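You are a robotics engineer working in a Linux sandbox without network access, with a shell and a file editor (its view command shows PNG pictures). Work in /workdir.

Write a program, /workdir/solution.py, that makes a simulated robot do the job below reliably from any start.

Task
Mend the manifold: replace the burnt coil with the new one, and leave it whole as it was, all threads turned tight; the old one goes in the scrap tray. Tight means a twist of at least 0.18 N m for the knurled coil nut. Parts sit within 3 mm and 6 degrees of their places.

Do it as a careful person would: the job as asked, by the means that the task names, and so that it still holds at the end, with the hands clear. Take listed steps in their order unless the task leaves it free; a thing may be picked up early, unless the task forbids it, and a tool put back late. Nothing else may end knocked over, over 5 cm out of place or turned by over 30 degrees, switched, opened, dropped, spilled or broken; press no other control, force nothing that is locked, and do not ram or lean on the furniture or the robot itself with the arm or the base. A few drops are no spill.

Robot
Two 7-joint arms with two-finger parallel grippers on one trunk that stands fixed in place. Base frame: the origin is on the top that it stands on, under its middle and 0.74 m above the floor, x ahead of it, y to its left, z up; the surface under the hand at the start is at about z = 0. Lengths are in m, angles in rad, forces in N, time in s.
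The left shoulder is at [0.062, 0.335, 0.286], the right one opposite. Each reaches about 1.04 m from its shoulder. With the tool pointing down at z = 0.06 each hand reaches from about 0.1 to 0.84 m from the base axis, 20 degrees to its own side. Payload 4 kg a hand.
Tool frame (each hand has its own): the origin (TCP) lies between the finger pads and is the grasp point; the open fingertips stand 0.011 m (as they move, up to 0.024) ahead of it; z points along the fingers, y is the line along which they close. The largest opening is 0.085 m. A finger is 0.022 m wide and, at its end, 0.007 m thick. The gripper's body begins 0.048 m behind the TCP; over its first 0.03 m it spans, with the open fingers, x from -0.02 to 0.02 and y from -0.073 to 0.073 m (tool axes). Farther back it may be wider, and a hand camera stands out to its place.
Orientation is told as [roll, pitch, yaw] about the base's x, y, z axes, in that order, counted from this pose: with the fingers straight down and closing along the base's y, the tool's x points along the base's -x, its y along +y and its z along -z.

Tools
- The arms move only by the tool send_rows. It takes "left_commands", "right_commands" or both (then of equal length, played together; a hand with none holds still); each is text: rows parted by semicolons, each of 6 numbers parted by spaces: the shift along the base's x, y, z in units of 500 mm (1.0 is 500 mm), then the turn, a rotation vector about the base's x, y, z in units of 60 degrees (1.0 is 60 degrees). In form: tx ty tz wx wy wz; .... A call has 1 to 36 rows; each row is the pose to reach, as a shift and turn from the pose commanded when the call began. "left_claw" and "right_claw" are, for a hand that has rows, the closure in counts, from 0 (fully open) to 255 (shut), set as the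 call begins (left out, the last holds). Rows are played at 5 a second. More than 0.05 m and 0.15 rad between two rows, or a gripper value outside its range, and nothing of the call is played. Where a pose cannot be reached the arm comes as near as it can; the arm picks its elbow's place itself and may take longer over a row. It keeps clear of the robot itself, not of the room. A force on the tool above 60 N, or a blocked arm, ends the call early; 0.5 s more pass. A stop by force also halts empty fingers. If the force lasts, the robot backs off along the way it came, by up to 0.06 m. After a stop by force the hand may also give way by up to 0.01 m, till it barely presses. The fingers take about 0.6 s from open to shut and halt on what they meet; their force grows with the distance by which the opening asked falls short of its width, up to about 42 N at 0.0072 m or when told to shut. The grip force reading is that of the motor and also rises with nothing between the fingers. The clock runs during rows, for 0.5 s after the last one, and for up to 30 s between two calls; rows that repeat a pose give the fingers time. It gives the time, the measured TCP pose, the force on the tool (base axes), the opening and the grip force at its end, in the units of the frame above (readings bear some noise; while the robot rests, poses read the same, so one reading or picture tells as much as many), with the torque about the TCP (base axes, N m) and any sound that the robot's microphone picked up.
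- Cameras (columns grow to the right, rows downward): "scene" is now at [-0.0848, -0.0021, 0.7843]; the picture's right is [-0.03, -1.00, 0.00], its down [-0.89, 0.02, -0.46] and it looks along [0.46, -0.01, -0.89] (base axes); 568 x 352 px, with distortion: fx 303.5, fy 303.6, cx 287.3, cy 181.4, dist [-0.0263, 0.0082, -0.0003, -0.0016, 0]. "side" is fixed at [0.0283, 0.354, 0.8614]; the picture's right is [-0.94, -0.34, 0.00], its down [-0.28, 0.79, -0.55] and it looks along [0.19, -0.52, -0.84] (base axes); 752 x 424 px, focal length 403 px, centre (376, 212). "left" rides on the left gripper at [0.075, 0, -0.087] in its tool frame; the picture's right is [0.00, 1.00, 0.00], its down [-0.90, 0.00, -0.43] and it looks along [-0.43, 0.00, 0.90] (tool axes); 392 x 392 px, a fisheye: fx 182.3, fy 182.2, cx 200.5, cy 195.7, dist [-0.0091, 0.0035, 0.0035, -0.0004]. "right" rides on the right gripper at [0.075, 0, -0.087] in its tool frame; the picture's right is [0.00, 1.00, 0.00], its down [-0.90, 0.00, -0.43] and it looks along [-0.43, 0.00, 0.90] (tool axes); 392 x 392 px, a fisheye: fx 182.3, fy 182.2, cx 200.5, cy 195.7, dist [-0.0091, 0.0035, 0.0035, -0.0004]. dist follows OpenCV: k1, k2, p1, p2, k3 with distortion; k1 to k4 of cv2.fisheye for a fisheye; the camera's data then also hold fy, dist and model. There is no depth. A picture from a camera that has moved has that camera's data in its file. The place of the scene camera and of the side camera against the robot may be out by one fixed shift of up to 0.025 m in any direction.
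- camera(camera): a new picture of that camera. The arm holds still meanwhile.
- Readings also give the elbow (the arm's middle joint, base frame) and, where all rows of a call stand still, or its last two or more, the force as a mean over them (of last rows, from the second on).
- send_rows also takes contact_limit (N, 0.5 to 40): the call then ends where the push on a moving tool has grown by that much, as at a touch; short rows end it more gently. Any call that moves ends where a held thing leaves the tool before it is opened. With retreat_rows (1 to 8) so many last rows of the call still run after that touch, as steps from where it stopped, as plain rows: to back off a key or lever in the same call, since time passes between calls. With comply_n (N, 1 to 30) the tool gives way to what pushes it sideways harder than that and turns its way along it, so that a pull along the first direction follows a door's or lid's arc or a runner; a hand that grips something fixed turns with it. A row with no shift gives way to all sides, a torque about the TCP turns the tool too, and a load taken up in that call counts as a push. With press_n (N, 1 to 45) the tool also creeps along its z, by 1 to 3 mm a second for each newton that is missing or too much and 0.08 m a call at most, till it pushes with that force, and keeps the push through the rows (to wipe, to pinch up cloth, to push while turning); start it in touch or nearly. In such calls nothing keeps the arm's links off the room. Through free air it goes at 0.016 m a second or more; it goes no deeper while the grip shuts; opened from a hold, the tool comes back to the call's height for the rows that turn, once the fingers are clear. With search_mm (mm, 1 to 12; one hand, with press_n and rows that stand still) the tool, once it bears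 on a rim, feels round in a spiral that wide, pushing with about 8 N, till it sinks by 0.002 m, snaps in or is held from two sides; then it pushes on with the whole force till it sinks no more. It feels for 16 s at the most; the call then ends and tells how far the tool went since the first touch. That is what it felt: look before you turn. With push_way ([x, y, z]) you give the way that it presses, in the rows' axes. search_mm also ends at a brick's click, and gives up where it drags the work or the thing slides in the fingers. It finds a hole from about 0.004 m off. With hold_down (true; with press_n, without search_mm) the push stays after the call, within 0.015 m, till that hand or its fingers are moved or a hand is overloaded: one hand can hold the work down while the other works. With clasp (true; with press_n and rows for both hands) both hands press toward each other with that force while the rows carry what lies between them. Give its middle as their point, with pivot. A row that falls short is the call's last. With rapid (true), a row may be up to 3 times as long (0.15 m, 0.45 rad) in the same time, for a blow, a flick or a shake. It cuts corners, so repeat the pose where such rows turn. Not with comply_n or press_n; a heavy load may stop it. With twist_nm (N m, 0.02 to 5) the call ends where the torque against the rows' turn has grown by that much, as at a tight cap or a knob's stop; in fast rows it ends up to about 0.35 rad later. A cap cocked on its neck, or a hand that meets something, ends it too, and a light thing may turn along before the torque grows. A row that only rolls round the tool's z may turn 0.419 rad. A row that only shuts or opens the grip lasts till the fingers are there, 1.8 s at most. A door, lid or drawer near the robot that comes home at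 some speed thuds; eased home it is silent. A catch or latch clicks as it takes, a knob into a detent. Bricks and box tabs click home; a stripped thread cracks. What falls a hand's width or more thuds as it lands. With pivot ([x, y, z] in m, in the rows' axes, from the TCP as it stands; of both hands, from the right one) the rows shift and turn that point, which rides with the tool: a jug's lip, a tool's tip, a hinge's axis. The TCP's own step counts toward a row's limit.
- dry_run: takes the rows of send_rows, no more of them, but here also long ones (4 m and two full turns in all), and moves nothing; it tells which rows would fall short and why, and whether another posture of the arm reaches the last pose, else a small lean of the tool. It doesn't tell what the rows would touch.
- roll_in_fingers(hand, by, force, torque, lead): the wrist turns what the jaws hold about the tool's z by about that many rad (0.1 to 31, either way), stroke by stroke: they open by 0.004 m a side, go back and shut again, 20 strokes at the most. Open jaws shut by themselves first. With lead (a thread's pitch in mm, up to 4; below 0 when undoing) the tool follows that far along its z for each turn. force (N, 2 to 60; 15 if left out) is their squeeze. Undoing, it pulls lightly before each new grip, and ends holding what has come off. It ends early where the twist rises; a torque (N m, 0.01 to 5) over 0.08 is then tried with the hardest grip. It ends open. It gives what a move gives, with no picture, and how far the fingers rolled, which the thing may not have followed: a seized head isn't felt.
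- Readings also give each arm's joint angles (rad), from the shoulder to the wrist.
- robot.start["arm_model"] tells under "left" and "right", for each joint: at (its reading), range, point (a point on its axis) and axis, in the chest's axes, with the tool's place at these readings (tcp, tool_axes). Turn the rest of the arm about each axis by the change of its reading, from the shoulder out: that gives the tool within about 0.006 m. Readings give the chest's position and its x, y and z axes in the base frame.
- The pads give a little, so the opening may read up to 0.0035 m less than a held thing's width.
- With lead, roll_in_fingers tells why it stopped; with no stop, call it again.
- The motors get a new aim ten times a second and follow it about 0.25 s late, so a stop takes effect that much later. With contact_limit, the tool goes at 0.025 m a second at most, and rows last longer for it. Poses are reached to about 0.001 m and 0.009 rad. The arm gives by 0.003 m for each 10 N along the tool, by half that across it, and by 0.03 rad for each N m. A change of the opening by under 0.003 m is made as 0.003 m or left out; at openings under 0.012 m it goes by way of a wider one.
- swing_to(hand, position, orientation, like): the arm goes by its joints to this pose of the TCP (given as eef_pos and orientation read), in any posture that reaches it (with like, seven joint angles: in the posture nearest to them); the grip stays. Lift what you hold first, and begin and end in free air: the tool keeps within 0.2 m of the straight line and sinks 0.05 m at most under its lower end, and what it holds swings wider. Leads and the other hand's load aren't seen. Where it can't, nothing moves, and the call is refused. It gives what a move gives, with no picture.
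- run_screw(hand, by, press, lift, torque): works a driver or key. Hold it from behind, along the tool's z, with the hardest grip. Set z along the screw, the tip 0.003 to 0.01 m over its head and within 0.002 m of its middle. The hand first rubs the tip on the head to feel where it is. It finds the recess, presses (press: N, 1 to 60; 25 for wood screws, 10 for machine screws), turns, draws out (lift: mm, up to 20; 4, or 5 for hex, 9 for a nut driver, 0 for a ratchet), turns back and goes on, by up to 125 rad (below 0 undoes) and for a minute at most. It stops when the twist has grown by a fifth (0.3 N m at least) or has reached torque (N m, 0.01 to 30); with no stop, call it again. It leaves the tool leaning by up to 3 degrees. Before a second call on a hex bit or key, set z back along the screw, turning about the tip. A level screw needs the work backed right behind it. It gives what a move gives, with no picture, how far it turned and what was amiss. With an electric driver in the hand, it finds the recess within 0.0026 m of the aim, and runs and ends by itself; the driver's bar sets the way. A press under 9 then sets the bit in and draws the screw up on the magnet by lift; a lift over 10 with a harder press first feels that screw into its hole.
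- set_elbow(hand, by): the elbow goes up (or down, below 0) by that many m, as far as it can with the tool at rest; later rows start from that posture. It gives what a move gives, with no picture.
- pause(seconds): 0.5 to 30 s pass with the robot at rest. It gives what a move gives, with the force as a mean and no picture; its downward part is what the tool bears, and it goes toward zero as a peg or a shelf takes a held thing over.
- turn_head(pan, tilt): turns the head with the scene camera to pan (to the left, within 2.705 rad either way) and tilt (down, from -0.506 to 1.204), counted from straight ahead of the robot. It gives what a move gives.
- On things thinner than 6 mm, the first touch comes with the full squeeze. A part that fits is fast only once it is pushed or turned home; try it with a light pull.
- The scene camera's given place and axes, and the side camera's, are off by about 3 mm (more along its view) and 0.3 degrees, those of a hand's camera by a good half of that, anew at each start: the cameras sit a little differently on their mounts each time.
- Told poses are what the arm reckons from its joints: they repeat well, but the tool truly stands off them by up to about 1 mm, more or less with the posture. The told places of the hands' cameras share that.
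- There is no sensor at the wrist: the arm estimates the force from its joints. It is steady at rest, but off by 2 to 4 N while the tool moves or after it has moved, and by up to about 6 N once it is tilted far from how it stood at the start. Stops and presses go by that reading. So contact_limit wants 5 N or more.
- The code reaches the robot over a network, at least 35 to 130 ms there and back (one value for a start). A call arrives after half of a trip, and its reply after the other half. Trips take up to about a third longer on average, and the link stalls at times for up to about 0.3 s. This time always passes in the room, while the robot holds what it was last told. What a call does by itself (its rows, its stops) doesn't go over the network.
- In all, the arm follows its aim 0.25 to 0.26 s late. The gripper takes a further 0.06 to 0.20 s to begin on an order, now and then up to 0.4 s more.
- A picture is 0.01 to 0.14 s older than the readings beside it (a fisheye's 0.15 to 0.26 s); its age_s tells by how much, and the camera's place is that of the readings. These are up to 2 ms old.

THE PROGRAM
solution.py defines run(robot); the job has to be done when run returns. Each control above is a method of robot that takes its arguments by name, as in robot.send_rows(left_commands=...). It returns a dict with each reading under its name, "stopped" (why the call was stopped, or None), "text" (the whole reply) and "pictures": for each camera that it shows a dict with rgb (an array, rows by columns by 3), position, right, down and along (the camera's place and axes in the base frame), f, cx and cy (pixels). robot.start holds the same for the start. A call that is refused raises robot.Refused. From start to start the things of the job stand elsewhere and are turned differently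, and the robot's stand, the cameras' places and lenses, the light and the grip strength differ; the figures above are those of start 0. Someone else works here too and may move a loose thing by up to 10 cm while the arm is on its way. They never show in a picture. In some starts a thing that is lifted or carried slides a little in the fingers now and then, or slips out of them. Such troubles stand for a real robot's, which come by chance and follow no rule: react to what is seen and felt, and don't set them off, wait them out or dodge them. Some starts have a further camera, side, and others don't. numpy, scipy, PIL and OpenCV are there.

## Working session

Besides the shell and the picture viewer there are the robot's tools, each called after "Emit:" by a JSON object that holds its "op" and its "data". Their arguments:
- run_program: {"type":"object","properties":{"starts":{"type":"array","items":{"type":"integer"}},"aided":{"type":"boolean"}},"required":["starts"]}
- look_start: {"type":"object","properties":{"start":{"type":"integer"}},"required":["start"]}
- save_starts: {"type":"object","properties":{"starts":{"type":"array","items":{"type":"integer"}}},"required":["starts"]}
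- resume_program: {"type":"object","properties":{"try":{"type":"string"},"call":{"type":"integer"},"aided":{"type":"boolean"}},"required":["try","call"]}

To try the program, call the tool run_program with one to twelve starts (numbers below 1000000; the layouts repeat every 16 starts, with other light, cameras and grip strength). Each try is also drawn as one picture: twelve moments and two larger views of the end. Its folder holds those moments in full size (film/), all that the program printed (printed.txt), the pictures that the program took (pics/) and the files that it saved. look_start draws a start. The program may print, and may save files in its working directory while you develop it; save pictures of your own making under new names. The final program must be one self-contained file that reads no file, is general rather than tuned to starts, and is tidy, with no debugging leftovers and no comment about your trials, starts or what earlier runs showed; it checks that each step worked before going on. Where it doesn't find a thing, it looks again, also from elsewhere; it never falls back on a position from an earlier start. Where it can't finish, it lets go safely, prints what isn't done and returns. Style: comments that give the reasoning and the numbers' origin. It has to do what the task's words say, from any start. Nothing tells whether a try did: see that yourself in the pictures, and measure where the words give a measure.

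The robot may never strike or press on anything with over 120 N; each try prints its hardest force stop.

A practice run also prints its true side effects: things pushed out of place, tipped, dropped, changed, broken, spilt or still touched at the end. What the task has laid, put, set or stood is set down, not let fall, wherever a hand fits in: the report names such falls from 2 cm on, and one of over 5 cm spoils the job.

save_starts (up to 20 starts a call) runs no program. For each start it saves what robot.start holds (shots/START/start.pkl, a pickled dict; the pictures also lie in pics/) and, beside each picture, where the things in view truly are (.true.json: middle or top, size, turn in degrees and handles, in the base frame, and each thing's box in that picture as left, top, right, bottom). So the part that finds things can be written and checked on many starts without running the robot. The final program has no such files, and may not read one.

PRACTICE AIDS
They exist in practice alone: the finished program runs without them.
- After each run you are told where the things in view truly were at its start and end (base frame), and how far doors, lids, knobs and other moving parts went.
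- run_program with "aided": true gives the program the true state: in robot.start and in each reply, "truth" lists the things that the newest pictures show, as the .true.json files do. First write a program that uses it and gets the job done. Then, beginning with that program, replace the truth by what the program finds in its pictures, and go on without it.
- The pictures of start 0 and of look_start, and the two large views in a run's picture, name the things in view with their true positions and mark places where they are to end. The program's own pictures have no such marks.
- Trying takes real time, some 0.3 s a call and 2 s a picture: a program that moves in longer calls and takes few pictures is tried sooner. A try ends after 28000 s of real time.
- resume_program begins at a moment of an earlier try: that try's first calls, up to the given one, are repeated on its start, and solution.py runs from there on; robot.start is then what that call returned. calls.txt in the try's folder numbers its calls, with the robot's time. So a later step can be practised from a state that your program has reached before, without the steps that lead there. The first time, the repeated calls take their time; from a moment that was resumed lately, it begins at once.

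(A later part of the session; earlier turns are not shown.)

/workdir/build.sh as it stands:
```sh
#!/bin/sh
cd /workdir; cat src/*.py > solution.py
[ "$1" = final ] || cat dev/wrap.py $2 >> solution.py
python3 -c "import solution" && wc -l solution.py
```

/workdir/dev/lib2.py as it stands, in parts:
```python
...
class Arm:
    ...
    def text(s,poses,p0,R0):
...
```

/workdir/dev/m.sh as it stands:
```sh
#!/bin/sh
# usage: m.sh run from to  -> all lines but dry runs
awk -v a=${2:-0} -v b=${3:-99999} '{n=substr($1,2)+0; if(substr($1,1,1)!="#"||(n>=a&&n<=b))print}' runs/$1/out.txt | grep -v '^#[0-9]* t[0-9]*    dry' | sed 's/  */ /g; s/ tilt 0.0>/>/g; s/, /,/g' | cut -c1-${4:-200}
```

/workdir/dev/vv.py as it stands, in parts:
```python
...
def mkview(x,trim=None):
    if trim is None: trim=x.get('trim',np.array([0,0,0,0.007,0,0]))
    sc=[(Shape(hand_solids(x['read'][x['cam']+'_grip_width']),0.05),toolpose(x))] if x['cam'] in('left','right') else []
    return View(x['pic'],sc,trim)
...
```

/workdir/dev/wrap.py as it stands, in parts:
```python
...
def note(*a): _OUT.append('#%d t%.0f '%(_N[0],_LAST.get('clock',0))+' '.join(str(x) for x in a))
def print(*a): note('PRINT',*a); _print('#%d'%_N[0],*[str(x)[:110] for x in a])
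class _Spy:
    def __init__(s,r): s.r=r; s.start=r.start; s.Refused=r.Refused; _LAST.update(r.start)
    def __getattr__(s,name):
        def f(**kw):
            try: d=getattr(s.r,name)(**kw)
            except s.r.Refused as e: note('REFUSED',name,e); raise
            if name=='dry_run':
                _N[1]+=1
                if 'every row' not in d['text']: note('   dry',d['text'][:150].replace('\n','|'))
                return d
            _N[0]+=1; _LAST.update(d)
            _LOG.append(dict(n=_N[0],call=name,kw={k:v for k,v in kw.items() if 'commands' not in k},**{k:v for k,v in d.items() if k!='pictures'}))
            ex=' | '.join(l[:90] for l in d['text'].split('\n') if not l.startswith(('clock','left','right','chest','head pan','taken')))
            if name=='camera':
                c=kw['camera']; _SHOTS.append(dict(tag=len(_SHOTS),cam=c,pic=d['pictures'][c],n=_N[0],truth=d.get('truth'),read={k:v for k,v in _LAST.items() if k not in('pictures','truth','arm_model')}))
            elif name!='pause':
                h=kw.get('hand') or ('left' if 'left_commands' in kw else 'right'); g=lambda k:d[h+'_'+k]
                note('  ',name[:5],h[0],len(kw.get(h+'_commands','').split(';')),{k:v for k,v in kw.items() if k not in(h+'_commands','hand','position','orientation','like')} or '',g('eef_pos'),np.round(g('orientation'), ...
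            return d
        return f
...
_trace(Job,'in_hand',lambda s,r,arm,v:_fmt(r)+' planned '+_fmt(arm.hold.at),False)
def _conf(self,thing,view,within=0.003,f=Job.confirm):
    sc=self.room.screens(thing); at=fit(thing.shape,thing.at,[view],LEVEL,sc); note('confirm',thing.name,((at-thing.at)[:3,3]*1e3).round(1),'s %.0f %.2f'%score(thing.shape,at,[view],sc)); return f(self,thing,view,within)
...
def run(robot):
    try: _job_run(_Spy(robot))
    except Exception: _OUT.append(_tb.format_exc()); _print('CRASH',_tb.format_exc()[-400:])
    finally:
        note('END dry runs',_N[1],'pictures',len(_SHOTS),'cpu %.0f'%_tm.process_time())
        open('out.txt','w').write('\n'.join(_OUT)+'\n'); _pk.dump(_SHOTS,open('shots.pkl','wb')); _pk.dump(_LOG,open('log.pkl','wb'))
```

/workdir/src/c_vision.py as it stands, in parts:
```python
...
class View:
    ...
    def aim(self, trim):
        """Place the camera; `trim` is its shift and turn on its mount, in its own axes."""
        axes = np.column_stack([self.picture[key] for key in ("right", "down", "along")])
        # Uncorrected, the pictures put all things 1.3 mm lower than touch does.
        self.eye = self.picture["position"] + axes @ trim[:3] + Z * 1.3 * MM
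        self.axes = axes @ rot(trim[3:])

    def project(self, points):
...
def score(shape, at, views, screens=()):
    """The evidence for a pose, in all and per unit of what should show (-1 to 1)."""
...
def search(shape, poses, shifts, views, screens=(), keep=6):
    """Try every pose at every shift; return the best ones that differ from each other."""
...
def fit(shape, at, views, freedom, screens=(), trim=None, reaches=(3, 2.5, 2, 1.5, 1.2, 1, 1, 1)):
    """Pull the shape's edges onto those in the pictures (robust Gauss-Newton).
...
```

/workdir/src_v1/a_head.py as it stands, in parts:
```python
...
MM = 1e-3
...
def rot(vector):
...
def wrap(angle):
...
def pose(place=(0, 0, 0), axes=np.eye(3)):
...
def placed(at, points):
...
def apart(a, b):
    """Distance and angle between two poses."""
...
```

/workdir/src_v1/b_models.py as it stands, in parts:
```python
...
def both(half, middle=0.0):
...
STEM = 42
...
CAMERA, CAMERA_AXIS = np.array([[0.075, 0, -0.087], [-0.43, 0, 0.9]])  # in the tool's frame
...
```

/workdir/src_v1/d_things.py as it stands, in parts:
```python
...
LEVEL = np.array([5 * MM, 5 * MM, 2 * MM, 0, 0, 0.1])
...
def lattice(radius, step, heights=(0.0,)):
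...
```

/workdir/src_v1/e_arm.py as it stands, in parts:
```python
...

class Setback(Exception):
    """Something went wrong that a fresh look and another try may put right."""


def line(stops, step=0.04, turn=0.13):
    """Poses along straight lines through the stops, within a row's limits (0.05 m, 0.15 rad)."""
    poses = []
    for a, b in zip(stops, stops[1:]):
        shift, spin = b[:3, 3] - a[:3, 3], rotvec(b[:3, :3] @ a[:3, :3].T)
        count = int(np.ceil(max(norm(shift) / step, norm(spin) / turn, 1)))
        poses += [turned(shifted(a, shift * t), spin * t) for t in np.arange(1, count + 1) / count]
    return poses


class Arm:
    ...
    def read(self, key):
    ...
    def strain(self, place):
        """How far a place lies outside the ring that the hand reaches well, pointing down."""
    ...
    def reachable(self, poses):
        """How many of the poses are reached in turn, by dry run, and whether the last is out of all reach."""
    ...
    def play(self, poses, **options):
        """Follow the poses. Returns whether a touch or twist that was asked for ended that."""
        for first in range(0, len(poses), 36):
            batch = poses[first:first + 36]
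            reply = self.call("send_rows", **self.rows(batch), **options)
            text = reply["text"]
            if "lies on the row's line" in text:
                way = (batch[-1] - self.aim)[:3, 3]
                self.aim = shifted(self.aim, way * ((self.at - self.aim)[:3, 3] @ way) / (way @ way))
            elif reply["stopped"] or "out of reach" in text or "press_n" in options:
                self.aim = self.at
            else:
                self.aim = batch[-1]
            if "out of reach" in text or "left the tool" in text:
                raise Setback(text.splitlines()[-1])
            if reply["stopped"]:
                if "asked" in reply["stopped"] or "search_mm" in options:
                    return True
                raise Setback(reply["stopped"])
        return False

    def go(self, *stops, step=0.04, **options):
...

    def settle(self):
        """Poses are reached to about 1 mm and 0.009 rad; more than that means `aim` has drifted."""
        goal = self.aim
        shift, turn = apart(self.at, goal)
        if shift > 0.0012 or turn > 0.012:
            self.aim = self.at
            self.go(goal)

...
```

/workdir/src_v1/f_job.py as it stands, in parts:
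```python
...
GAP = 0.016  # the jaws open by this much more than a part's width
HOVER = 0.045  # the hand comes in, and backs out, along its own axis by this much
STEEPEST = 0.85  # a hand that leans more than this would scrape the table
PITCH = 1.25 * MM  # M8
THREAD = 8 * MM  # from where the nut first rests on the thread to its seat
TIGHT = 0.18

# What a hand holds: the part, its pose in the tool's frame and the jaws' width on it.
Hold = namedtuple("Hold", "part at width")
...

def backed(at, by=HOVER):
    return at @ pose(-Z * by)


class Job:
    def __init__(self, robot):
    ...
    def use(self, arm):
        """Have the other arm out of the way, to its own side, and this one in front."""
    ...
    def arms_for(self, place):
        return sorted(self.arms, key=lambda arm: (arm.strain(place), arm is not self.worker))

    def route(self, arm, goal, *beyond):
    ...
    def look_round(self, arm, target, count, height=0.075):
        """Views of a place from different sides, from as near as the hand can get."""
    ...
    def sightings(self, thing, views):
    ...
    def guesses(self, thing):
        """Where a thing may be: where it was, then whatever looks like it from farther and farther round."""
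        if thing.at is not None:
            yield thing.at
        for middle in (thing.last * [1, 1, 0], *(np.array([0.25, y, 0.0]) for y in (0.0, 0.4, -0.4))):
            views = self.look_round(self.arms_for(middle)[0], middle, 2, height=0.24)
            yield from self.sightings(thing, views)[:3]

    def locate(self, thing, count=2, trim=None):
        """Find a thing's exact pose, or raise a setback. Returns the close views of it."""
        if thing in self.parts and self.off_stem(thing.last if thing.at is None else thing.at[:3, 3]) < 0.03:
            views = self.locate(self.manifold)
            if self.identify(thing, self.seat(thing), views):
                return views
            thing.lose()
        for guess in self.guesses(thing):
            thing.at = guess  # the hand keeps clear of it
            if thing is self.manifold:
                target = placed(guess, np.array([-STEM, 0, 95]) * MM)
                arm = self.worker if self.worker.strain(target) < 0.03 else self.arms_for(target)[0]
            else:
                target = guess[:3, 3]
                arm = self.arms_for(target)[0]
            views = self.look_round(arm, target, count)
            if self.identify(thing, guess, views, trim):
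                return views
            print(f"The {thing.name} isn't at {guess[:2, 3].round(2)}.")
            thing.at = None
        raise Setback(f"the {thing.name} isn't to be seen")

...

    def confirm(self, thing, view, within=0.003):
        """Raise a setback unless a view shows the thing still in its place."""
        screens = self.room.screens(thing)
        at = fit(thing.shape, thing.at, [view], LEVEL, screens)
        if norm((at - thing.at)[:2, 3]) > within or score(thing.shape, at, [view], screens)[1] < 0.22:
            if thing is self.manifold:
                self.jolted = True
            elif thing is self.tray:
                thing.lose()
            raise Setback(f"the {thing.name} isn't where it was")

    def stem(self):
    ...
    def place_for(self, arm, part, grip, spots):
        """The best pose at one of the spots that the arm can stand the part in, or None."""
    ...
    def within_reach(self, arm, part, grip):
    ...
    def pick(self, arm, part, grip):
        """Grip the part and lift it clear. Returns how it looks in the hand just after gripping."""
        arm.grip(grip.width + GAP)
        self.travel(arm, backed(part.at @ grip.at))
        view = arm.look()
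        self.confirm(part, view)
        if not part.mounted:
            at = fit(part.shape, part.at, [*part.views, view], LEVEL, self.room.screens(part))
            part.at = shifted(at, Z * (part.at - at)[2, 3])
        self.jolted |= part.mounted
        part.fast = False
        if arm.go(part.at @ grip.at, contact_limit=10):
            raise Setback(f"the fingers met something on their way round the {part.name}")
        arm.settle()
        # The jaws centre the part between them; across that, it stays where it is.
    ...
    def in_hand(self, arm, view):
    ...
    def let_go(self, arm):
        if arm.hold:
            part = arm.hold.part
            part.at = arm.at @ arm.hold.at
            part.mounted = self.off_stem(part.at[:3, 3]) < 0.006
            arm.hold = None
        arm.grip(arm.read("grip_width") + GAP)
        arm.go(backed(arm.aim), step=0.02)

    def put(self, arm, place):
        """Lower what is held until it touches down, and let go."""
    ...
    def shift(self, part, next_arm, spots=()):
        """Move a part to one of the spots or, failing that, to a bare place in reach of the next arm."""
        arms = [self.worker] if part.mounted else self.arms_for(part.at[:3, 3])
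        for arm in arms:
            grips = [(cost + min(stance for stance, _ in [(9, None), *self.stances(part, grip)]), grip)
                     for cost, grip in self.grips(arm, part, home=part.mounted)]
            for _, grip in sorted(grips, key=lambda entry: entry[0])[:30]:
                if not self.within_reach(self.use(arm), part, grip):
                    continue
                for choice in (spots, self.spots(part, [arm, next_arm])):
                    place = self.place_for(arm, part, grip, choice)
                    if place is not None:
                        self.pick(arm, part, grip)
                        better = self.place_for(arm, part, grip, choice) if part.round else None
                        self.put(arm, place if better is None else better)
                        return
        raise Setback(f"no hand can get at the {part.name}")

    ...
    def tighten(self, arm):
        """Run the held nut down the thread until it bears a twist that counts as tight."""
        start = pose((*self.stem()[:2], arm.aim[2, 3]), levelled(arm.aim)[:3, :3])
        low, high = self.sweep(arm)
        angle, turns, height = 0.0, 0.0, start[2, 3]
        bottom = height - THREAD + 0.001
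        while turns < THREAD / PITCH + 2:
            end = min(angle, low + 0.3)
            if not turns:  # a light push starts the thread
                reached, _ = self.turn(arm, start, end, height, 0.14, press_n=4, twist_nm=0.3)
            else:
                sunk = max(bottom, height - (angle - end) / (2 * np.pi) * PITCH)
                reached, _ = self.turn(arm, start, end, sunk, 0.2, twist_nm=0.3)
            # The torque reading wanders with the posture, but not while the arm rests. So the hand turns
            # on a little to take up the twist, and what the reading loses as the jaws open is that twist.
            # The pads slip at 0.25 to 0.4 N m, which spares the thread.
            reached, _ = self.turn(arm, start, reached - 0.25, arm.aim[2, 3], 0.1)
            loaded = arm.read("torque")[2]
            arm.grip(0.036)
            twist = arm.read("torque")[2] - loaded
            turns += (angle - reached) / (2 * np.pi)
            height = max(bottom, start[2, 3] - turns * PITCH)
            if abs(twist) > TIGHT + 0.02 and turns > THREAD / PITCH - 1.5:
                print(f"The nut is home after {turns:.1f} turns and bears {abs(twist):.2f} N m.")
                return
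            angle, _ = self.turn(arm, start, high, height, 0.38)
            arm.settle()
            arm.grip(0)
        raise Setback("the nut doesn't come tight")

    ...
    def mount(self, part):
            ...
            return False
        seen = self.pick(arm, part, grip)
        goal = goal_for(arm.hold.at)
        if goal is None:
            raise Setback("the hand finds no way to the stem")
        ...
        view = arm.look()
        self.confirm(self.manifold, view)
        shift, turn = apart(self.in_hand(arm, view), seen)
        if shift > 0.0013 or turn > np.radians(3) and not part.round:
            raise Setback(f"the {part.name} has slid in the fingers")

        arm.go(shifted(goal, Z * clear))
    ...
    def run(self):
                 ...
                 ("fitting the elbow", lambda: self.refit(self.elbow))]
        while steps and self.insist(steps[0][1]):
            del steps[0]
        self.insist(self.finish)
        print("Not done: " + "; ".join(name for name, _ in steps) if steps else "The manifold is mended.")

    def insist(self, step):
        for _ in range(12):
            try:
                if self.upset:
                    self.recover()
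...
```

View /workdir/v/a.png

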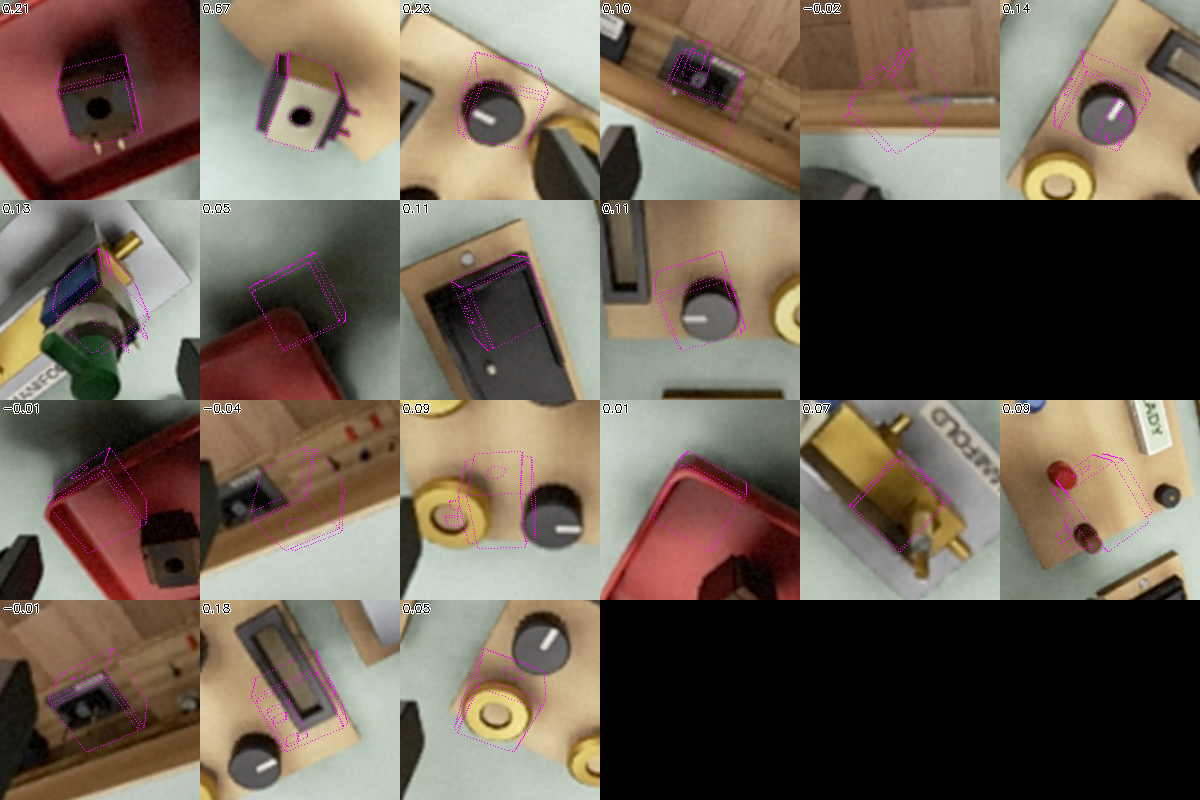

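```bash
cd /workdir && python3 - <<'EOF'
def sub(p,*pairs):
    s=open(p).read()
    for a,b in pairs:
        assert s.count(a)==1,(p,a,s.count(a))
        s=s.replace(a,b)
    open(p,'w').write(s)
sub('src/c_vision.py',
('''        # Uncorrected, the pictures put all things 1.3 mm lower than touch does.
        self.eye = self.picture["position"] + axes @ trim[:3] + Z * 1.3 * MM
        self.axes = axes @ rot(trim[3:])
''','''        # Calibrated against touch, the pictures are taken from 1.3 mm higher and pitched by 0.007 rad.
        self.eye = self.picture["position"] + axes @ trim[:3] + Z * 1.3 * MM
        self.axes = axes @ rot(trim[3:] + X * 0.007)
'''))
sub('src/e_arm.py',
('''            if "out of reach" in text or "left the tool" in text:
                raise Setback(text.splitlines()[-1])
''','''            if trouble := re.search("out of reach|the held thing left the tool", text):
                raise Setback(trouble[0])
'''),
('''    def settle(self):''','''    def back_out(self):
        """Draw the hand back along its own axis, as far as the arm lets it."""
        path = line([self.aim, backed(self.aim)], 0.012)
        self.play(path[:self.reachable(path)[0]])

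    def settle(self):'''),
('''

class Setback(Exception):''','''
HOVER = 0.045  # the hand comes in, and backs out, along its own axis by this much


class Setback(Exception):'''),
('''def line(stops,''','''def backed(at):
    return at @ pose(-Z * HOVER)


def line(stops,'''))
sub('src/f_job.py',
('''HOVER = 0.045  # the hand comes in, and backs out, along its own axis by this much
''',''),
('''TIGHT = 0.18
''','''TIGHT = 0.18
PATIENCE = 3000  # s on the robot's clock: about four times what the job takes
'''),
('''def backed(at, by=HOVER):
    return at @ pose(-Z * by)


''',''),
('''        return sorted(self.arms, key=lambda arm: (arm.strain(place), arm is not self.worker))
''','''        """The arms by how well they reach a place; the working one is worth 0.06 m of stretch."""
        return sorted(self.arms, key=lambda arm: arm.strain(place) - 0.06 * (arm is self.worker))
'''),
('''        if thing.at is not None:
            yield thing.at
        for middle in (thing.last * [1, 1, 0], *(np.array([0.25, y, 0.0]) for y in (0.0, 0.4, -0.4))):
            views = self.look_round(self.arms_for(middle)[0], middle, 2, height=0.24)
            yield from self.sightings(thing, views)[:3]
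''','''        if thing.at is not None:
            yield thing.at
        tried = []
        for middle in (thing.last * [1, 1, 0], *(np.array([0.25, y, 0.0]) for y in (0.0, 0.4, -0.4))):
            views = self.look_round(self.arms_for(middle)[0], middle, 2, height=0.24)
            for guess in self.sightings(thing, views)[:3]:
                if all(apart(guess, other)[0] > 0.012 for other in tried):
                    tried.append(guess)
                    yield guess
'''),
('''                target = placed(guess, np.array([-STEM, 0, 95]) * MM)
                arm = self.worker if self.worker.strain(target) < 0.03 else self.arms_for(target)[0]
            else:
                target = guess[:3, 3]
                arm = self.arms_for(target)[0]
            views = self.look_round(arm, target, count)
''','''                target = placed(guess, np.array([-STEM, 0, 95]) * MM)
            else:
                target = guess[:3, 3]
            views = self.look_round(self.arms_for(target)[0] if trim is None else self.worker, target, count)
'''),
('''    def confirm(self, thing, view, within=0.003):
        """Raise a setback unless a view shows the thing still in its place."""
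        screens = self.room.screens(thing)
        at = fit(thing.shape, thing.at, [view], LEVEL, screens)
        if norm((at - thing.at)[:2, 3]) > within or score(thing.shape, at, [view], screens)[1] < 0.22:
''','''    def confirm(self, thing, view, within):
        """Raise a setback unless a view shows the thing still in its place."""
        shape, screens = thing.shape, self.room.screens(thing)
        nearby = search(shape, [thing.at], lattice(0.03, 0.002), [view], screens)
        fits = [fit(shape, at, [view], LEVEL, screens) for at in (thing.at, *nearby)]
        at = max(fits, key=lambda at: score(shape, at, [view], screens)[0])
        if norm((at - thing.at)[:2, 3]) > within or score(shape, at, [view], screens)[1] < 0.15:
'''),
('''        self.confirm(part, view)
''','''        self.confirm(part, view, within=0.004)
'''),
('''        arm.go(backed(arm.aim), step=0.02)

    def put''','''        arm.back_out()

    def put'''),
('''                    arm.go(backed(arm.aim), step=0.02)
''','''                    arm.back_out()
'''),
('''        for arm in arms:
            grips = [(cost''','''        plans = [(arm, spots) for arm in arms if any(arm.strain(spot) < 0.1 for spot in spots)]
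        for arm, spots in plans + [(arm, self.spots(part, [arm, next_arm])) for arm in arms]:
            grips = [(cost'''),
('''                if not self.within_reach(self.use(arm), part, grip):
                    continue
                for choice in (spots, self.spots(part, [arm, next_arm])):
                    place = self.place_for(arm, part, grip, choice)
                    if place is not None:
                        self.pick(arm, part, grip)
                        better = self.place_for(arm, part, grip, choice) if part.round else None
                        self.put(arm, place if better is None else better)
                        return
''','''                if self.within_reach(self.use(arm), part, grip):
                    place = self.place_for(arm, part, grip, spots)
                    if place is not None:
                        self.pick(arm, part, grip)
                        better = self.place_for(arm, part, grip, spots) if part.round else None
                        return self.put(arm, place if better is None else better)
'''),
('''        arm = self.worker
        clear =''','''        arm = self.worker
        if self.arms_for(part.at[:3, 3])[0] is not arm:  # only its own camera places a part well enough
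            return False
        clear ='''),
('''        self.confirm(self.manifold, view)
        shift, turn = apart(self.in_hand(arm, view), seen)
        if shift > 0.0013 or turn > np.radians(3) and not part.round:
            raise Setback(f"the {part.name} has slid in the fingers")
''','''        self.confirm(self.manifold, view, within=0.002)
        # One picture tells a shift across the line of sight, not along it. Either of the two
        # references may be a little off, while a slide shows against both.
        now = self.in_hand(arm, view)
        across = np.cross(Y, now[:3, 3] - CAMERA)
        if all(abs((now - before)[:3, 3] @ across) / norm(across) > 0.001
               or apart(now, before)[1] > np.radians(3) and not part.round for before in (seen, arm.hold.at)):
            raise Setback(f"the {part.name} has slid in the fingers")
'''),
('''        while steps and self.insist(steps[0][1]):
            del steps[0]
        self.insist(self.finish)
        print("Not done: " + "; ".join(name for name, _ in steps) if steps else "The manifold is mended.")

    def insist(self, step):
        for _ in range(12):
            try:
''','''        undone, stuck = [], False
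        for name, step in steps:
            if stuck or not self.insist(step, PATIENCE):
                undone.append(name)
                # Each step builds on the one before, but the old coil need only be off the stem.
                stuck = stuck or step != self.scrap or self.burnt.mounted
        self.insist(self.finish, np.inf)
        print("Not done: " + "; ".join(undone) if undone else "The manifold is mended.")

    def insist(self, step, until):
        for _ in range(12):
            if self.worker.readings["clock"] > until:
                break
            try:
'''))
sub('dev/wrap.py',
('''            _N[0]+=1; _LAST.update(d)
''','''            _N[0]+=1; _LAST.update(d)
            if d.get('clock',0)>_CAP: raise _Enough()
'''),
('''class _Spy:''','''_CAP=1500
class _Enough(BaseException): pass
class _Spy:'''),
('''    except Exception: _OUT''','''    except _Enough: _print('CAPPED')
    except Exception: _OUT'''),
('''n=_N[0],truth=d.get('truth'),''','''n=_N[0],truth=d.get('truth'),trim=[a.trim.copy() for a in _JOB[0].arms if a.side==c][0],'''),
('''def _conf(self,thing,view,within=0.003,''','''_JOB=[]
def _init(self,robot,f=Job.__init__): f(self,robot); _JOB.append(self)
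Job.__init__=_init
def _conf(self,thing,view,within,'''),
("_print('#%d'%_N[0],*[str(x)[:110] for x in a])","_N.append(0); len(_N)<14 and _print('#%d'%_N[0],*[str(x)[:110] for x in a])"))
EOF
sed -i 's/np.array(\[0,0,0,0.007,0,0\])/np.zeros(6)/' dev/vv.py; ./build.sh dev; dev/m.sh 021_start3 228 270 170 | awk 'NR<14 || NR>33'; dev/m.sh 021_start3 168 176; dev/m.sh 021_start3 295 299
```

```text
1479 solution.py
#228 t620 send_ r 15 {'contact_limit': 6} [0.1593,0.0831,0.1105] [0.0,-0.0,0.28] F [0.3,2.5,1.2] Tz 0.09 w 0.0257 q3 -0.7 stopped in row 14 (right hand): the force on the
#228 t620 tighten right
#229 t628 send_ r 33 {'press_n': 4,'twist_nm': 0.3} [0.1589,0.0836,0.1093] [0.0,0.0,2.04] F [-0.2,3.3,5.2] Tz 0.06 w 0.0257 q3 0.5 
#230 t629 send_ r 3 [0.159,0.0835,0.1093] [-0.0,-0.0,1.79] F [0.3,6.9,2.3] Tz 0.07 w 0.0257 q3 0.6 
#231 t630 send_ r 3 {'right_claw': 147} [0.159,0.0836,0.1093] [-0.0,-0.0,1.79] F [0.8,1.9,1.7] Tz 0.0 w 0.0365 q3 0.6 
#232 t635 send_ r 15 [0.1593,0.0815,0.1088] [0.0,-0.0,0.96] F [1.6,1.1,-1.0] Tz -0.16 w 0.0365 q3 -1.3 
#233 t637 send_ r 3 {'right_claw': 255} [0.158,0.0814,0.1086] [0.0,0.0,0.96] F [-0.2,3.3,-0.3] Tz 0.04 w 0.0259 q3 -1.3 
#234 t643 send_ r 26 {'twist_nm': 0.3} [0.1599,0.081,0.1074] [-0.0,-0.0,2.04] F [1.5,3.6,2.3] Tz 0.05 w 0.0259 q3 -0.0 
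#235 t644 send_ r 3 [0.1593,0.0809,0.1075] [-0.0,-0.0,1.79] F [2.6,2.1,0.7] Tz 0.14 w 0.0259 q3 0.1 
#236 t645 send_ r 3 {'right_claw': 147} [0.1586,0.0809,0.1075] [-0.0,-0.0,1.79] F [0.7,1.7,0.7] Tz 0.04 w 0.0355 q3 0.1 
#237 t650 send_ r 15 [0.1593,0.0812,0.1076] [-0.0,-0.0,0.97] F [0.2,2.6,0.1] Tz -0.08 w 0.0355 q3 -1.4 
#238 t651 send_ r 1 [0.1581,0.0816,0.1086] [0.0,0.0,0.96] F [1.7,2.4,0.1] Tz -0.04 w 0.0355 q3 -1.4 
#239 t653 send_ r 3 {'right_claw': 255} [0.158,0.0817,0.1086] [0.0,0.0,0.96] F [1.0,2.5,0.3] Tz -0.11 w 0.0252 q3 -1.4 
#260 t726 send_ r 26 {'twist_nm': 0.3} [0.1604,0.0833,0.1032] [-0.0,0.01,-3.08] F [-1.4,2.1,0.1] Tz 0.06 w 0.0257 q3 -0.7 stopped in row 22 (right hand): the torque grew 
#261 t727 send_ r 3 [0.1605,0.0828,0.1031] [-0.0,0.0,2.95] F [1.5,5.7,-0.6] Tz 0.07 w 0.0257 q3 -0.6 
#262 t729 send_ r 3 {'right_claw': 147} [0.1591,0.0819,0.1029] [0.0,0.0,2.95] F [-0.1,3.0,-1.0] Tz 0.01 w 0.0355 q3 -0.6 
#263 t733 send_ r 12 [0.159,0.0818,0.1033] [0.0,0.0,0.96] F [-0.2,2.5,0.1] Tz -0.06 w 0.0355 q3 -1.6 
#264 t735 send_ r 3 {'right_claw': 255} [0.1583,0.082,0.1033] [-0.0,0.0,0.96] F [-1.3,3.8,0.5] Tz -0.03 w 0.0252 q3 -1.6 
#265 t737 send_ r 26 {'twist_nm': 0.3} [0.1582,0.0835,0.1027] [0.0,0.01,-0.58] F [-0.1,1.5,-0.2] Tz -0.12 w 0.0252 q3 -1.4 stopped in row 9 (right hand): the torque grew 
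#266 t738 send_ r 3 [0.1585,0.0836,0.1027] [0.0,0.0,-0.81] F [1.6,3.3,0.0] Tz 0.39 w 0.0252 q3 -1.4 
#267 t740 send_ r 3 {'right_claw': 147} [0.1588,0.0824,0.1029] [0.0,-0.0,-0.82] F [0.9,0.8,0.1] Tz -0.04 w 0.0365 q3 -1.4 
#267 t740 PRINT The nut is home after 6.1 turns and bears 0.43 N m.
#268 t741 send_ r 3 {'right_claw': 98} [0.1588,0.0824,0.1028] [0.0,-0.0,-0.82] F [0.9,1.0,0.3] Tz -0.03 w 0.0523 q3 -1.4 
#269 t742 send_ r 3 [0.1585,0.0818,0.1488] [0.0,0.0,-0.82] F [-0.4,2.4,-1.0] Tz -0.09 w 0.0523 q3 -1.4 
#269 t742 locate nut
#269 t742 locate manifold
#269 t742 look_round right [0.159 0.082 0.095] 2
#270 t745 set_e r 1 {'by': 0.3} [0.1584,0.0821,0.148] [0.0,-0.0,-0.82] F [0.9,2.2,0.6] Tz -0.01 w 0.0523 q3 -0.4 
#168 t492 in_hand -> <[-0.5 0.1 17.1] yaw 89.8 tilt 180.0> planned <[-0.5 -0. 18.2] yaw 90.0 tilt 180.0> cpu 0.0
#169 t493 send_ r 3 {'contact_limit': 15.0} [0.3223,0.1975,0.048] [-0.0,-0.0,-3.06] F [-0.4,1.1,-2.4] Tz -0.1 w 0.0329 q3 0.1 
#170 t496 send_ r 9 [0.1596,0.0826,0.1541] [0.0,-0.0,-2.87] F [0.8,2.4,-0.1] Tz -0.13 w 0.0329 q3 0.1 
#172 t497 confirm manifold [-0.2 0.2 0.6] s 2816 0.69
#172 t497 in_hand -> <[-0.4 0.4 17. ] yaw 90.0 tilt 180.0> planned <[-0.5 -0. 18.2] yaw 90.0 tilt 180.0> cpu 0.0
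#173 t499 send_ r 1 [0.1595,0.0818,0.1433] [0.0,0.0,-2.87] F [0.3,1.6,0.0] Tz 0.04 w 0.0329 q3 0.1 
#174 t507 send_ r 36 {'contact_limit': 10} [0.1591,0.0826,0.0786] [0.0,0.0,-2.87] F [-0.2,2.0,2.2] Tz -0.12 w 0.0329 q3 0.1 stopped in row 36 (right hand): the force on the tool changed by as much as 
#175 t508 send_ r 3 {'right_claw': 108} [0.1591,0.0826,0.0786] [0.0,0.0,-2.87] F [0.3,1.9,1.7] Tz -0.12 w 0.0492 q3 0.1 
#176 t510 send_ r 3 [0.1588,0.0824,0.1244] [-0.0,0.0,-2.87] F [0.9,1.5,0.1] Tz 0.04 w 0.0492 q3 0.1 
#176 t510 locate new coil
#176 t510 locate manifold
#176 t510 look_round right [0.159 0.082 0.095] 2
#295 t792 confirm manifold [ 0.8 -0. 0.3] s 2160 0.54
#295 t792 in_hand -> <[-2.2 -0.1 17.7] yaw -89.7 tilt 180.0> planned <[-0.3 -0. 16.5] yaw -90.0 tilt 180.0> cpu 0.0
#296 t794 send_ r 1 [0.1581,0.0815,0.1337] [0.0,-0.0,0.28] F [0.4,1.9,1.9] Tz 0.01 w 0.0161 q3 -0.8 
#297 t796 send_ r 11 {'contact_limit': 20} [0.1579,0.0829,0.1204] [0.0,-0.0,0.28] F [-0.6,-2.1,17.8] Tz -0.11 w 0.0161 q3 -0.8 heard: snap
#298 t798 send_ r 3 {'right_claw': 159} [0.158,0.0829,0.1204] [0.0,-0.0,0.28] F [0.2,1.6,1.5] Tz -0.08 w 0.0319 q3 -0.8 
#299 t799 send_ r 3 [0.1579,0.0819,0.1585] [0.0,-0.0,0.28] F [-0.6,1.7,-0.6] Tz 0.0 w 0.0319 q3 -0.8 
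#299 t799 locate elbow
#299 t799 locate manifold
#299 t799 look_round right [0.158 0.082 0.095] 2
```

```bash
cd /workdir && python3 - <<'EOF'
exec(open('dev/sub.py').read()) if False else None
open('dev/sub.py','w').write('''def sub(p,*pairs):
    s=open(p).read()
    for a,b in pairs:
        assert s.count(a)==1,(p,a,s.count(a))
        s=s.replace(a,b)
    open(p,'w').write(s)
''')
exec(open('dev/sub.py').read())
sub('src/f_job.py',
('''        angle, turns, height = 0.0, 0.0, start[2, 3]
''','''        angle, turns, height, twists = 0.0, 0.0, start[2, 3], [0.0]
'''),
('''        while turns < THREAD / PITCH + 2:''','''        while turns < THREAD / PITCH + 3:'''),
('''            twist = arm.read("torque")[2] - loaded
''','''            twists.append(loaded - arm.read("torque")[2])
'''),
('''            if abs(twist) > TIGHT + 0.02 and turns > THREAD / PITCH - 1.5:
                print(f"The nut is home after {turns:.1f} turns and bears {abs(twist):.2f} N m.")
''','''            # One such measure may be 0.1 N m off, so it takes two in a row.
            if min(twists[-2:]) > TIGHT and turns > THREAD / PITCH - 1.5:
                print(f"The nut is home after {turns:.1f} turns and bears {twists[-2]:.2f}, then {twists[-1]:.2f} N m.")
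'''))
EOF
./build.sh dev
```

```text
1480 solution.py
```

Emit:
{"op": "run_program", "data": {"starts": [0,1,2,4,5,7,8,9,10,11,12,13], "aided": true}}

```text
start 0: the program ran to its end; ended at 929 s after 424 calls; force stops 0; side effects: none; picture: runs/022_start0/film.png
truly, at the start (base frame, m): manifold base middle [0.248, -0.085, 0.052], turned -67.0 degrees; new coil middle [0.092, 0.227, 0.022], turned 87.0 degrees; blue coil middle [0.262, -0.124, 0.06], turned -67.0 degrees; knurled coil nut middle [0.232, -0.046, 0.084], turned -67.0 degrees; drain elbow middle [0.238, -0.043, 0.103], turned -67.0 degrees; knurled coil nut middle [0.264, -0.124, 0.084], turned -67.0 degrees; drain elbow middle [0.27, -0.121, 0.103], turned -67.0 degrees; burnt coil middle [0.23, -0.047, 0.06], turned -67.0 degrees; scrap top [0.221, -0.277, 0.004], turned -95.0 degrees; manifold leaflet middle [0.493, -0.056, 0.133], turned -88.0 degrees; scrap tray middle [0.221, -0.277, 0.015], turned -95.0 degrees
truly, at the end (base frame, m): manifold base middle [0.248, -0.085, 0.052], turned -67.0 degrees; new coil middle [0.23, -0.048, 0.06], turned -67.0 degrees; blue coil middle [0.262, -0.124, 0.06], turned -67.0 degrees; knurled coil nut middle [0.232, -0.046, 0.083], turned 69.0 degrees; drain elbow middle [0.238, -0.043, 0.103], turned -67.0 degrees; knurled coil nut middle [0.264, -0.124, 0.084], turned -67.0 degrees; drain elbow middle [0.27, -0.121, 0.103], turned -67.0 degrees; burnt coil middle [0.227, -0.274, 0.022], turned 142.0 degrees; scrap top [0.221, -0.277, 0.004], turned -95.0 degrees; manifold leaflet middle [0.493, -0.056, 0.133], turned -88.0 degrees; scrap tray middle [0.221, -0.277, 0.015], turned -95.0 degrees; spare coil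 board middle [0.167, 0.167, 0.004], turned -76.0 degrees
#265 The nut is home after 6.1 turns and bears 0.40, then 0.47 N m.
#305 The manifold is mended.

start 1: the simulator could not run this start; take another

start 2: the simulator could not run this start; take another

start 4: the program ran to its end; ended at 999 s after 425 calls; force stops 0; side effects: none; picture: runs/022_start4/film.png
truly, at the start (base frame, m): manifold base middle [0.266, 0.08, 0.052], turned -105.0 degrees; new coil middle [0.178, 0.214, 0.02], turned 15.0 degrees; blue coil middle [0.253, 0.04, 0.06], turned -105.0 degrees; knurled coil nut middle [0.277, 0.121, 0.084], turned -105.0 degrees; drain elbow middle [0.284, 0.119, 0.103], turned -105.0 degrees; knurled coil nut middle [0.255, 0.04, 0.084], turned -105.0 degrees; drain elbow middle [0.262, 0.038, 0.103], turned -105.0 degrees; burnt coil middle [0.275, 0.121, 0.06], turned -105.0 degrees; scrap top [0.206, -0.148, 0.004], turned -74.0 degrees; manifold leaflet middle [0.501, 0.1, 0.133], turned -80.0 degrees; scrap tray middle [0.206, -0.148, 0.015], turned -74.0 degrees; spare coil board middle [0.214, 0.29, 0.004], turned -97.0 degrees
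truly, at the end (base frame, m): manifold base middle [0.266, 0.081, 0.052], turned -105.0 degrees; new coil middle [0.276, 0.122, 0.06], turned -107.0 degrees; blue coil middle [0.253, 0.041, 0.06], turned -105.0 degrees; knurled coil nut middle [0.277, 0.121, 0.083], turned -163.0 degrees; drain elbow middle [0.284, 0.119, 0.103], turned -105.0 degrees; knurled coil nut middle [0.255, 0.04, 0.084], turned -105.0 degrees; drain elbow middle [0.262, 0.038, 0.103], turned -105.0 degrees; burnt coil middle [0.204, -0.147, 0.022], turned -105.0 degrees; scrap top [0.206, -0.148, 0.004], turned -74.0 degrees; manifold leaflet middle [0.501, 0.1, 0.133], turned -80.0 degrees; spare coil board middle [0.214, 0.29, 0.004], turned -97.0 degrees
#111 Setback: the scrap tray isn't where it was
#172 The new coil isn't at [0.18 0.21].
#282 The nut is home after 6.0 turns and bears 0.25, then 0.30 N m.
#324 The manifold is mended.

start 5: the program ran to its end; ended at 946 s after 408 calls; force stops 0; side effects: none; picture: runs/022_start5/film.png
truly, at the start (base frame, m): manifold base middle [0.261, 0.071, 0.052], turned -113.0 degrees; new coil middle [0.18, 0.276, 0.026], turned 130.0 degrees; blue coil middle [0.243, 0.033, 0.06], turned -113.0 degrees; knurled coil nut middle [0.277, 0.109, 0.084], turned -113.0 degrees; drain elbow middle [0.284, 0.107, 0.103], turned -113.0 degrees; knurled coil nut middle [0.245, 0.032, 0.084], turned -113.0 degrees; drain elbow middle [0.251, 0.029, 0.103], turned -113.0 degrees; burnt coil middle [0.275, 0.11, 0.06], turned -113.0 degrees; scrap top [0.123, -0.16, 0.004], turned -86.0 degrees; manifold leaflet middle [0.465, -0.038, 0.133], turned -91.0 degrees; scrap tray middle [0.123, -0.16, 0.015], turned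 -86.0 degrees; spare coil board middle [0.217, 0.269, 0.004], turned -99.0 degrees; panel dial middle [0.279, 0.52, 0.017], turned -90.0 degrees
truly, at the end (base frame, m): manifold base middle [0.261, 0.071, 0.052], turned -113.0 degrees; new coil middle [0.275, 0.11, 0.06], turned -113.0 degrees; blue coil middle [0.243, 0.033, 0.06], turned -113.0 degrees; knurled coil nut middle [0.277, 0.109, 0.083], turned 12.0 degrees; drain elbow middle [0.283, 0.107, 0.104], turned -112.0 degrees; knurled coil nut middle [0.245, 0.032, 0.084], turned -113.0 degrees; drain elbow middle [0.251, 0.029, 0.103], turned -113.0 degrees; burnt coil middle [0.128, -0.161, 0.022], turned 37.0 degrees; scrap top [0.123, -0.16, 0.004], turned -86.0 degrees; manifold leaflet middle [0.465, -0.038, 0.133], turned -91.0 degrees; spare coil board middle [0.217, 0.269, 0.004], turned -99.0 degrees
#172 Setback: the new coil has slid in the fingers
#274 The nut is home after 6.2 turns and bears 0.37, then 0.32 N m.
#314 The manifold is mended.

start 7: the program ran to its end; ended at 1007 s after 425 calls; force stops 0; side effects: none; picture: runs/022_start7/film.png
truly, at the start (base frame, m): manifold base middle [0.228, -0.33, 0.052], turned -54.0 degrees; new coil middle [0.139, -0.153, 0.026], turned -142.0 degrees; blue coil middle [0.252, -0.365, 0.06], turned -54.0 degrees; knurled coil nut middle [0.203, -0.296, 0.084], turned -54.0 degrees; drain elbow middle [0.209, -0.292, 0.103], turned -54.0 degrees; knurled coil nut middle [0.253, -0.364, 0.084], turned -54.0 degrees; drain elbow middle [0.259, -0.36, 0.103], turned -54.0 degrees; burnt coil middle [0.202, -0.298, 0.06], turned -54.0 degrees; scrap top [0.165, -0.583, 0.004], turned -60.0 degrees; manifold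 leaflet middle [0.492, -0.263, 0.133], turned -106.0 degrees; scrap tray middle [0.165, -0.583, 0.015], turned -60.0 degrees; panel dial middle [0.279, 0.12, 0.017], turned -90.0 degrees; display bezel middle [0.319, 0.155, 0.013], turned -90.0 degrees
truly, at the end (base frame, m): manifold base middle [0.228, -0.33, 0.052], turned -54.0 degrees; new coil middle [0.202, -0.297, 0.06], turned -54.0 degrees; blue coil middle [0.251, -0.365, 0.06], turned -54.0 degrees; knurled coil nut middle [0.203, -0.296, 0.083], turned 80.0 degrees; drain elbow middle [0.209, -0.292, 0.103], turned -54.0 degrees; knurled coil nut middle [0.253, -0.364, 0.084], turned -54.0 degrees; drain elbow middle [0.259, -0.359, 0.103], turned -54.0 degrees; burnt coil middle [0.166, -0.588, 0.022], turned -54.0 degrees; scrap top [0.165, -0.583, 0.004], turned -60.0 degrees; spare coil board middle [0.15, -0.112, 0.004], turned -101.0 degrees; manifold leaflet middle [0.492, -0.263, 0.133], turned -106.0 degrees
#176 The new coil isn't at [0.32 0.14].
#296 The nut is home after 6.1 turns and bears 0.55, then 0.70 N m.
#338 The manifold is mended.

start 8: the program ran to its end; ended at 923 s after 395 calls; force stops 0; side effects: none; picture: runs/022_start8/film.png
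truly, at the start (base frame, m): manifold base middle [0.218, -0.032, 0.052], turned -54.0 degrees; new coil middle [0.176, 0.16, 0.026], turned 69.0 degrees; blue coil middle [0.241, -0.067, 0.06], turned -54.0 degrees; knurled coil nut middle [0.194, 0.003, 0.084], turned -54.0 degrees; drain elbow middle [0.2, 0.007, 0.103], turned -54.0 degrees; knurled coil nut middle [0.243, -0.066, 0.084], turned -54.0 degrees; drain elbow middle [0.249, -0.062, 0.103], turned -54.0 degrees; burnt coil middle [0.192, 0.001, 0.06], turned -54.0 degrees; scrap top [0.23, -0.259, 0.004], turned -112.0 degrees; manifold leaflet middle [0.442, -0.054, 0.133], turned -90.0 degrees; scrap tray middle [0.23, -0.259, 0.015], turned -112.0 degrees; panel dial middle [0.279, 0.42, 0.017], turned -90.0 degrees; spare coil board middle [0.099, 0.192, 0.004], turned -81.0 degrees
truly, at the end (base frame, m): manifold base middle [0.218, -0.031, 0.052], turned -54.0 degrees; new coil middle [0.193, 0.001, 0.06], turned -55.0 degrees; blue coil middle [0.241, -0.067, 0.06], turned -54.0 degrees; knurled coil nut middle [0.194, 0.003, 0.083], turned 124.0 degrees; drain elbow middle [0.199, 0.007, 0.103], turned -55.0 degrees; knurled coil nut middle [0.243, -0.066, 0.084], turned -54.0 degrees; drain elbow middle [0.248, -0.062, 0.103], turned -54.0 degrees; burnt coil middle [0.231, -0.261, 0.022], turned -54.0 degrees; scrap top [0.23, -0.259, 0.004], turned -112.0 degrees; manifold leaflet middle [0.442, -0.054, 0.133], turned -90.0 degrees; spare coil board middle [0.099, 0.192, 0.004], turned -81.0 degrees
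#185 Setback: the nut isn't where it was
#195 The nut isn't at [0.28 0.19].
#268 The nut is home after 6.2 turns and bears 0.49, then 0.36 N m.
#310 The manifold is mended.

start 9: the simulator could not run this start; take another

start 10: the program ran to its end; ended at 873 s after 385 calls; force stops 0; side effects: none; picture: runs/022_start10/film.png
truly, at the start (base frame, m): manifold base middle [0.2, -0.051, 0.052], turned -107.0 degrees; new coil middle [0.099, 0.173, 0.026], turned 40.0 degrees; blue coil middle [0.186, -0.09, 0.06], turned -107.0 degrees; knurled coil nut middle [0.213, -0.011, 0.084], turned -107.0 degrees; drain elbow middle [0.219, -0.013, 0.103], turned -107.0 degrees; knurled coil nut middle [0.188, -0.091, 0.084], turned -107.0 degrees; drain elbow middle [0.195, -0.093, 0.103], turned -107.0 degrees; burnt coil middle [0.211, -0.01, 0.06], turned -107.0 degrees; scrap top [0.193, -0.284, 0.004], turned -91.0 degrees; manifold leaflet middle [0.441, -0.037, 0.133], turned -102.0 degrees; scrap tray middle [0.193, -0.284, 0.015], turned -91.0 degrees
truly, at the end (base frame, m): manifold base middle [0.201, -0.051, 0.052], turned -107.0 degrees; new coil middle [0.211, -0.01, 0.06], turned -108.0 degrees; blue coil middle [0.186, -0.09, 0.06], turned -107.0 degrees; knurled coil nut middle [0.213, -0.01, 0.083], turned -152.0 degrees; drain elbow middle [0.22, -0.013, 0.103], turned -107.0 degrees; knurled coil nut middle [0.188, -0.091, 0.084], turned -107.0 degrees; drain elbow middle [0.195, -0.093, 0.103], turned -107.0 degrees; burnt coil middle [0.192, -0.292, 0.022], turned -108.0 degrees; scrap top [0.193, -0.284, 0.004], turned -92.0 degrees; manifold leaflet middle [0.441, -0.037, 0.133], turned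 -102.0 degrees; spare coil board middle [0.161, 0.183, 0.004], turned -77.0 degrees
#262 The nut is home after 7.1 turns and bears 0.24, then 0.24 N m.
#304 The manifold is mended.

start 11: the program did not end by itself; ended at 350 s after 152 calls; force stops 0; side effects: none; picture: runs/022_start11/film.png
truly, at the start (base frame, m): manifold base middle [0.187, 0.021, 0.052], turned -116.0 degrees; new coil middle [0.151, 0.242, 0.026], turned 99.0 degrees; blue coil middle [0.167, -0.016, 0.06], turned -116.0 degrees; knurled coil nut middle [0.205, 0.059, 0.084], turned -116.0 degrees; drain elbow middle [0.212, 0.056, 0.103], turned -116.0 degrees; knurled coil nut middle [0.169, -0.017, 0.084], turned -116.0 degrees; drain elbow middle [0.175, -0.02, 0.103], turned -116.0 degrees; burnt coil middle [0.204, 0.06, 0.06], turned -116.0 degrees; scrap top [0.134, -0.179, 0.004], turned -79.0 degrees; manifold leaflet middle [0.454, 0.113, 0.133], turned -106.0 degrees; spare coil board middle [0.21, 0.284, 0.004], turned -86.0 degrees; scrap tray middle [0.134, -0.179, 0.015], turned -79.0 degrees
truly, at the end (base frame, m): manifold base middle [0.187, 0.021, 0.052], turned -116.0 degrees; new coil middle [0.151, 0.242, 0.026], turned 99.0 degrees; blue coil middle [0.167, -0.016, 0.06], turned -116.0 degrees; knurled coil nut middle [0.284, -0.167, 0.007], turned 172.0 degrees; drain elbow middle [0.291, 0.146, 0.01], turned -116.0 degrees; knurled coil nut middle [0.169, -0.017, 0.084], turned -116.0 degrees; drain elbow middle [0.175, -0.02, 0.103], turned -116.0 degrees; burnt coil middle [0.275, -0.032, 0.019], turned -114.0 degrees; scrap top [0.134, -0.179, 0.004], turned -79.0 degrees; scrap tray middle [0.134, -0.179, 0.015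], turned -79.0 degrees; manifold leaflet middle [0.454, 0.113, 0.133], turned -106.0 degrees; spare coil board middle [0.21, 0.284, 0.004], turned -86.0 degrees
#109 Setback: the held thing left the tool
#109 The burnt coil has slipped out of the fingers.

start 12: the program ran to its end; ended at 12 s after 14 calls; force stops 0; side effects: none; picture: runs/022_start12/film.png
truly, at the start (base frame, m): manifold base middle [0.244, -0.34, 0.052], turned -86.0 degrees; new coil middle [0.143, -0.079, 0.026], turned 140.0 degrees; blue coil middle [0.245, -0.382, 0.06], turned -86.0 degrees; knurled coil nut middle [0.241, -0.298, 0.084], turned -86.0 degrees; drain elbow middle [0.248, -0.298, 0.103], turned -86.0 degrees; knurled coil nut middle [0.247, -0.382, 0.084], turned -86.0 degrees; drain elbow middle [0.254, -0.382, 0.103], turned -86.0 degrees; burnt coil middle [0.239, -0.298, 0.06], turned -86.0 degrees; scrap top [0.142, -0.551, 0.004], turned -88.0 degrees; manifold leaflet middle [0.441, -0.484, 0.133], turned -90.0 degrees; display bezel middle [0.319, 0.155, 0.013], turned -90.0 degrees; panel dial middle [0.279, 0.12, 0.017], turned -90.0 degrees; fascia middle [0.391, 0.25, 0.02], turned -90.0 degrees
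truly, at the end (base frame, m): manifold base middle [0.244, -0.34, 0.052], turned -86.0 degrees; new coil middle [0.143, -0.079, 0.026], turned 140.0 degrees; blue coil middle [0.245, -0.382, 0.06], turned -86.0 degrees; knurled coil nut middle [0.241, -0.298, 0.084], turned -86.0 degrees; drain elbow middle [0.248, -0.298, 0.103], turned -86.0 degrees; knurled coil nut middle [0.247, -0.382, 0.084], turned -86.0 degrees; drain elbow middle [0.254, -0.382, 0.103], turned -86.0 degrees; burnt coil middle [0.239, -0.298, 0.06], turned -86.0 degrees; scrap top [0.142, -0.551, 0.004], turned -88.0 degrees; manifold leaflet middle [0.441, -0.484, 0.133], turned -90.0 degrees
#1 Setback: out of reach
#2 Setback: out of reach
#3 Setback: out of reach
#4 Setback: out of reach
#5 Setback: out of reach
#6 Setback: out of reach
#7 Setback: out of reach
#8 Setback: out of reach
#9 Setback: out of reach
#10 Setback: out of reach
#11 Setback: out of reach

start 13: the simulator could not run this start; take another
```

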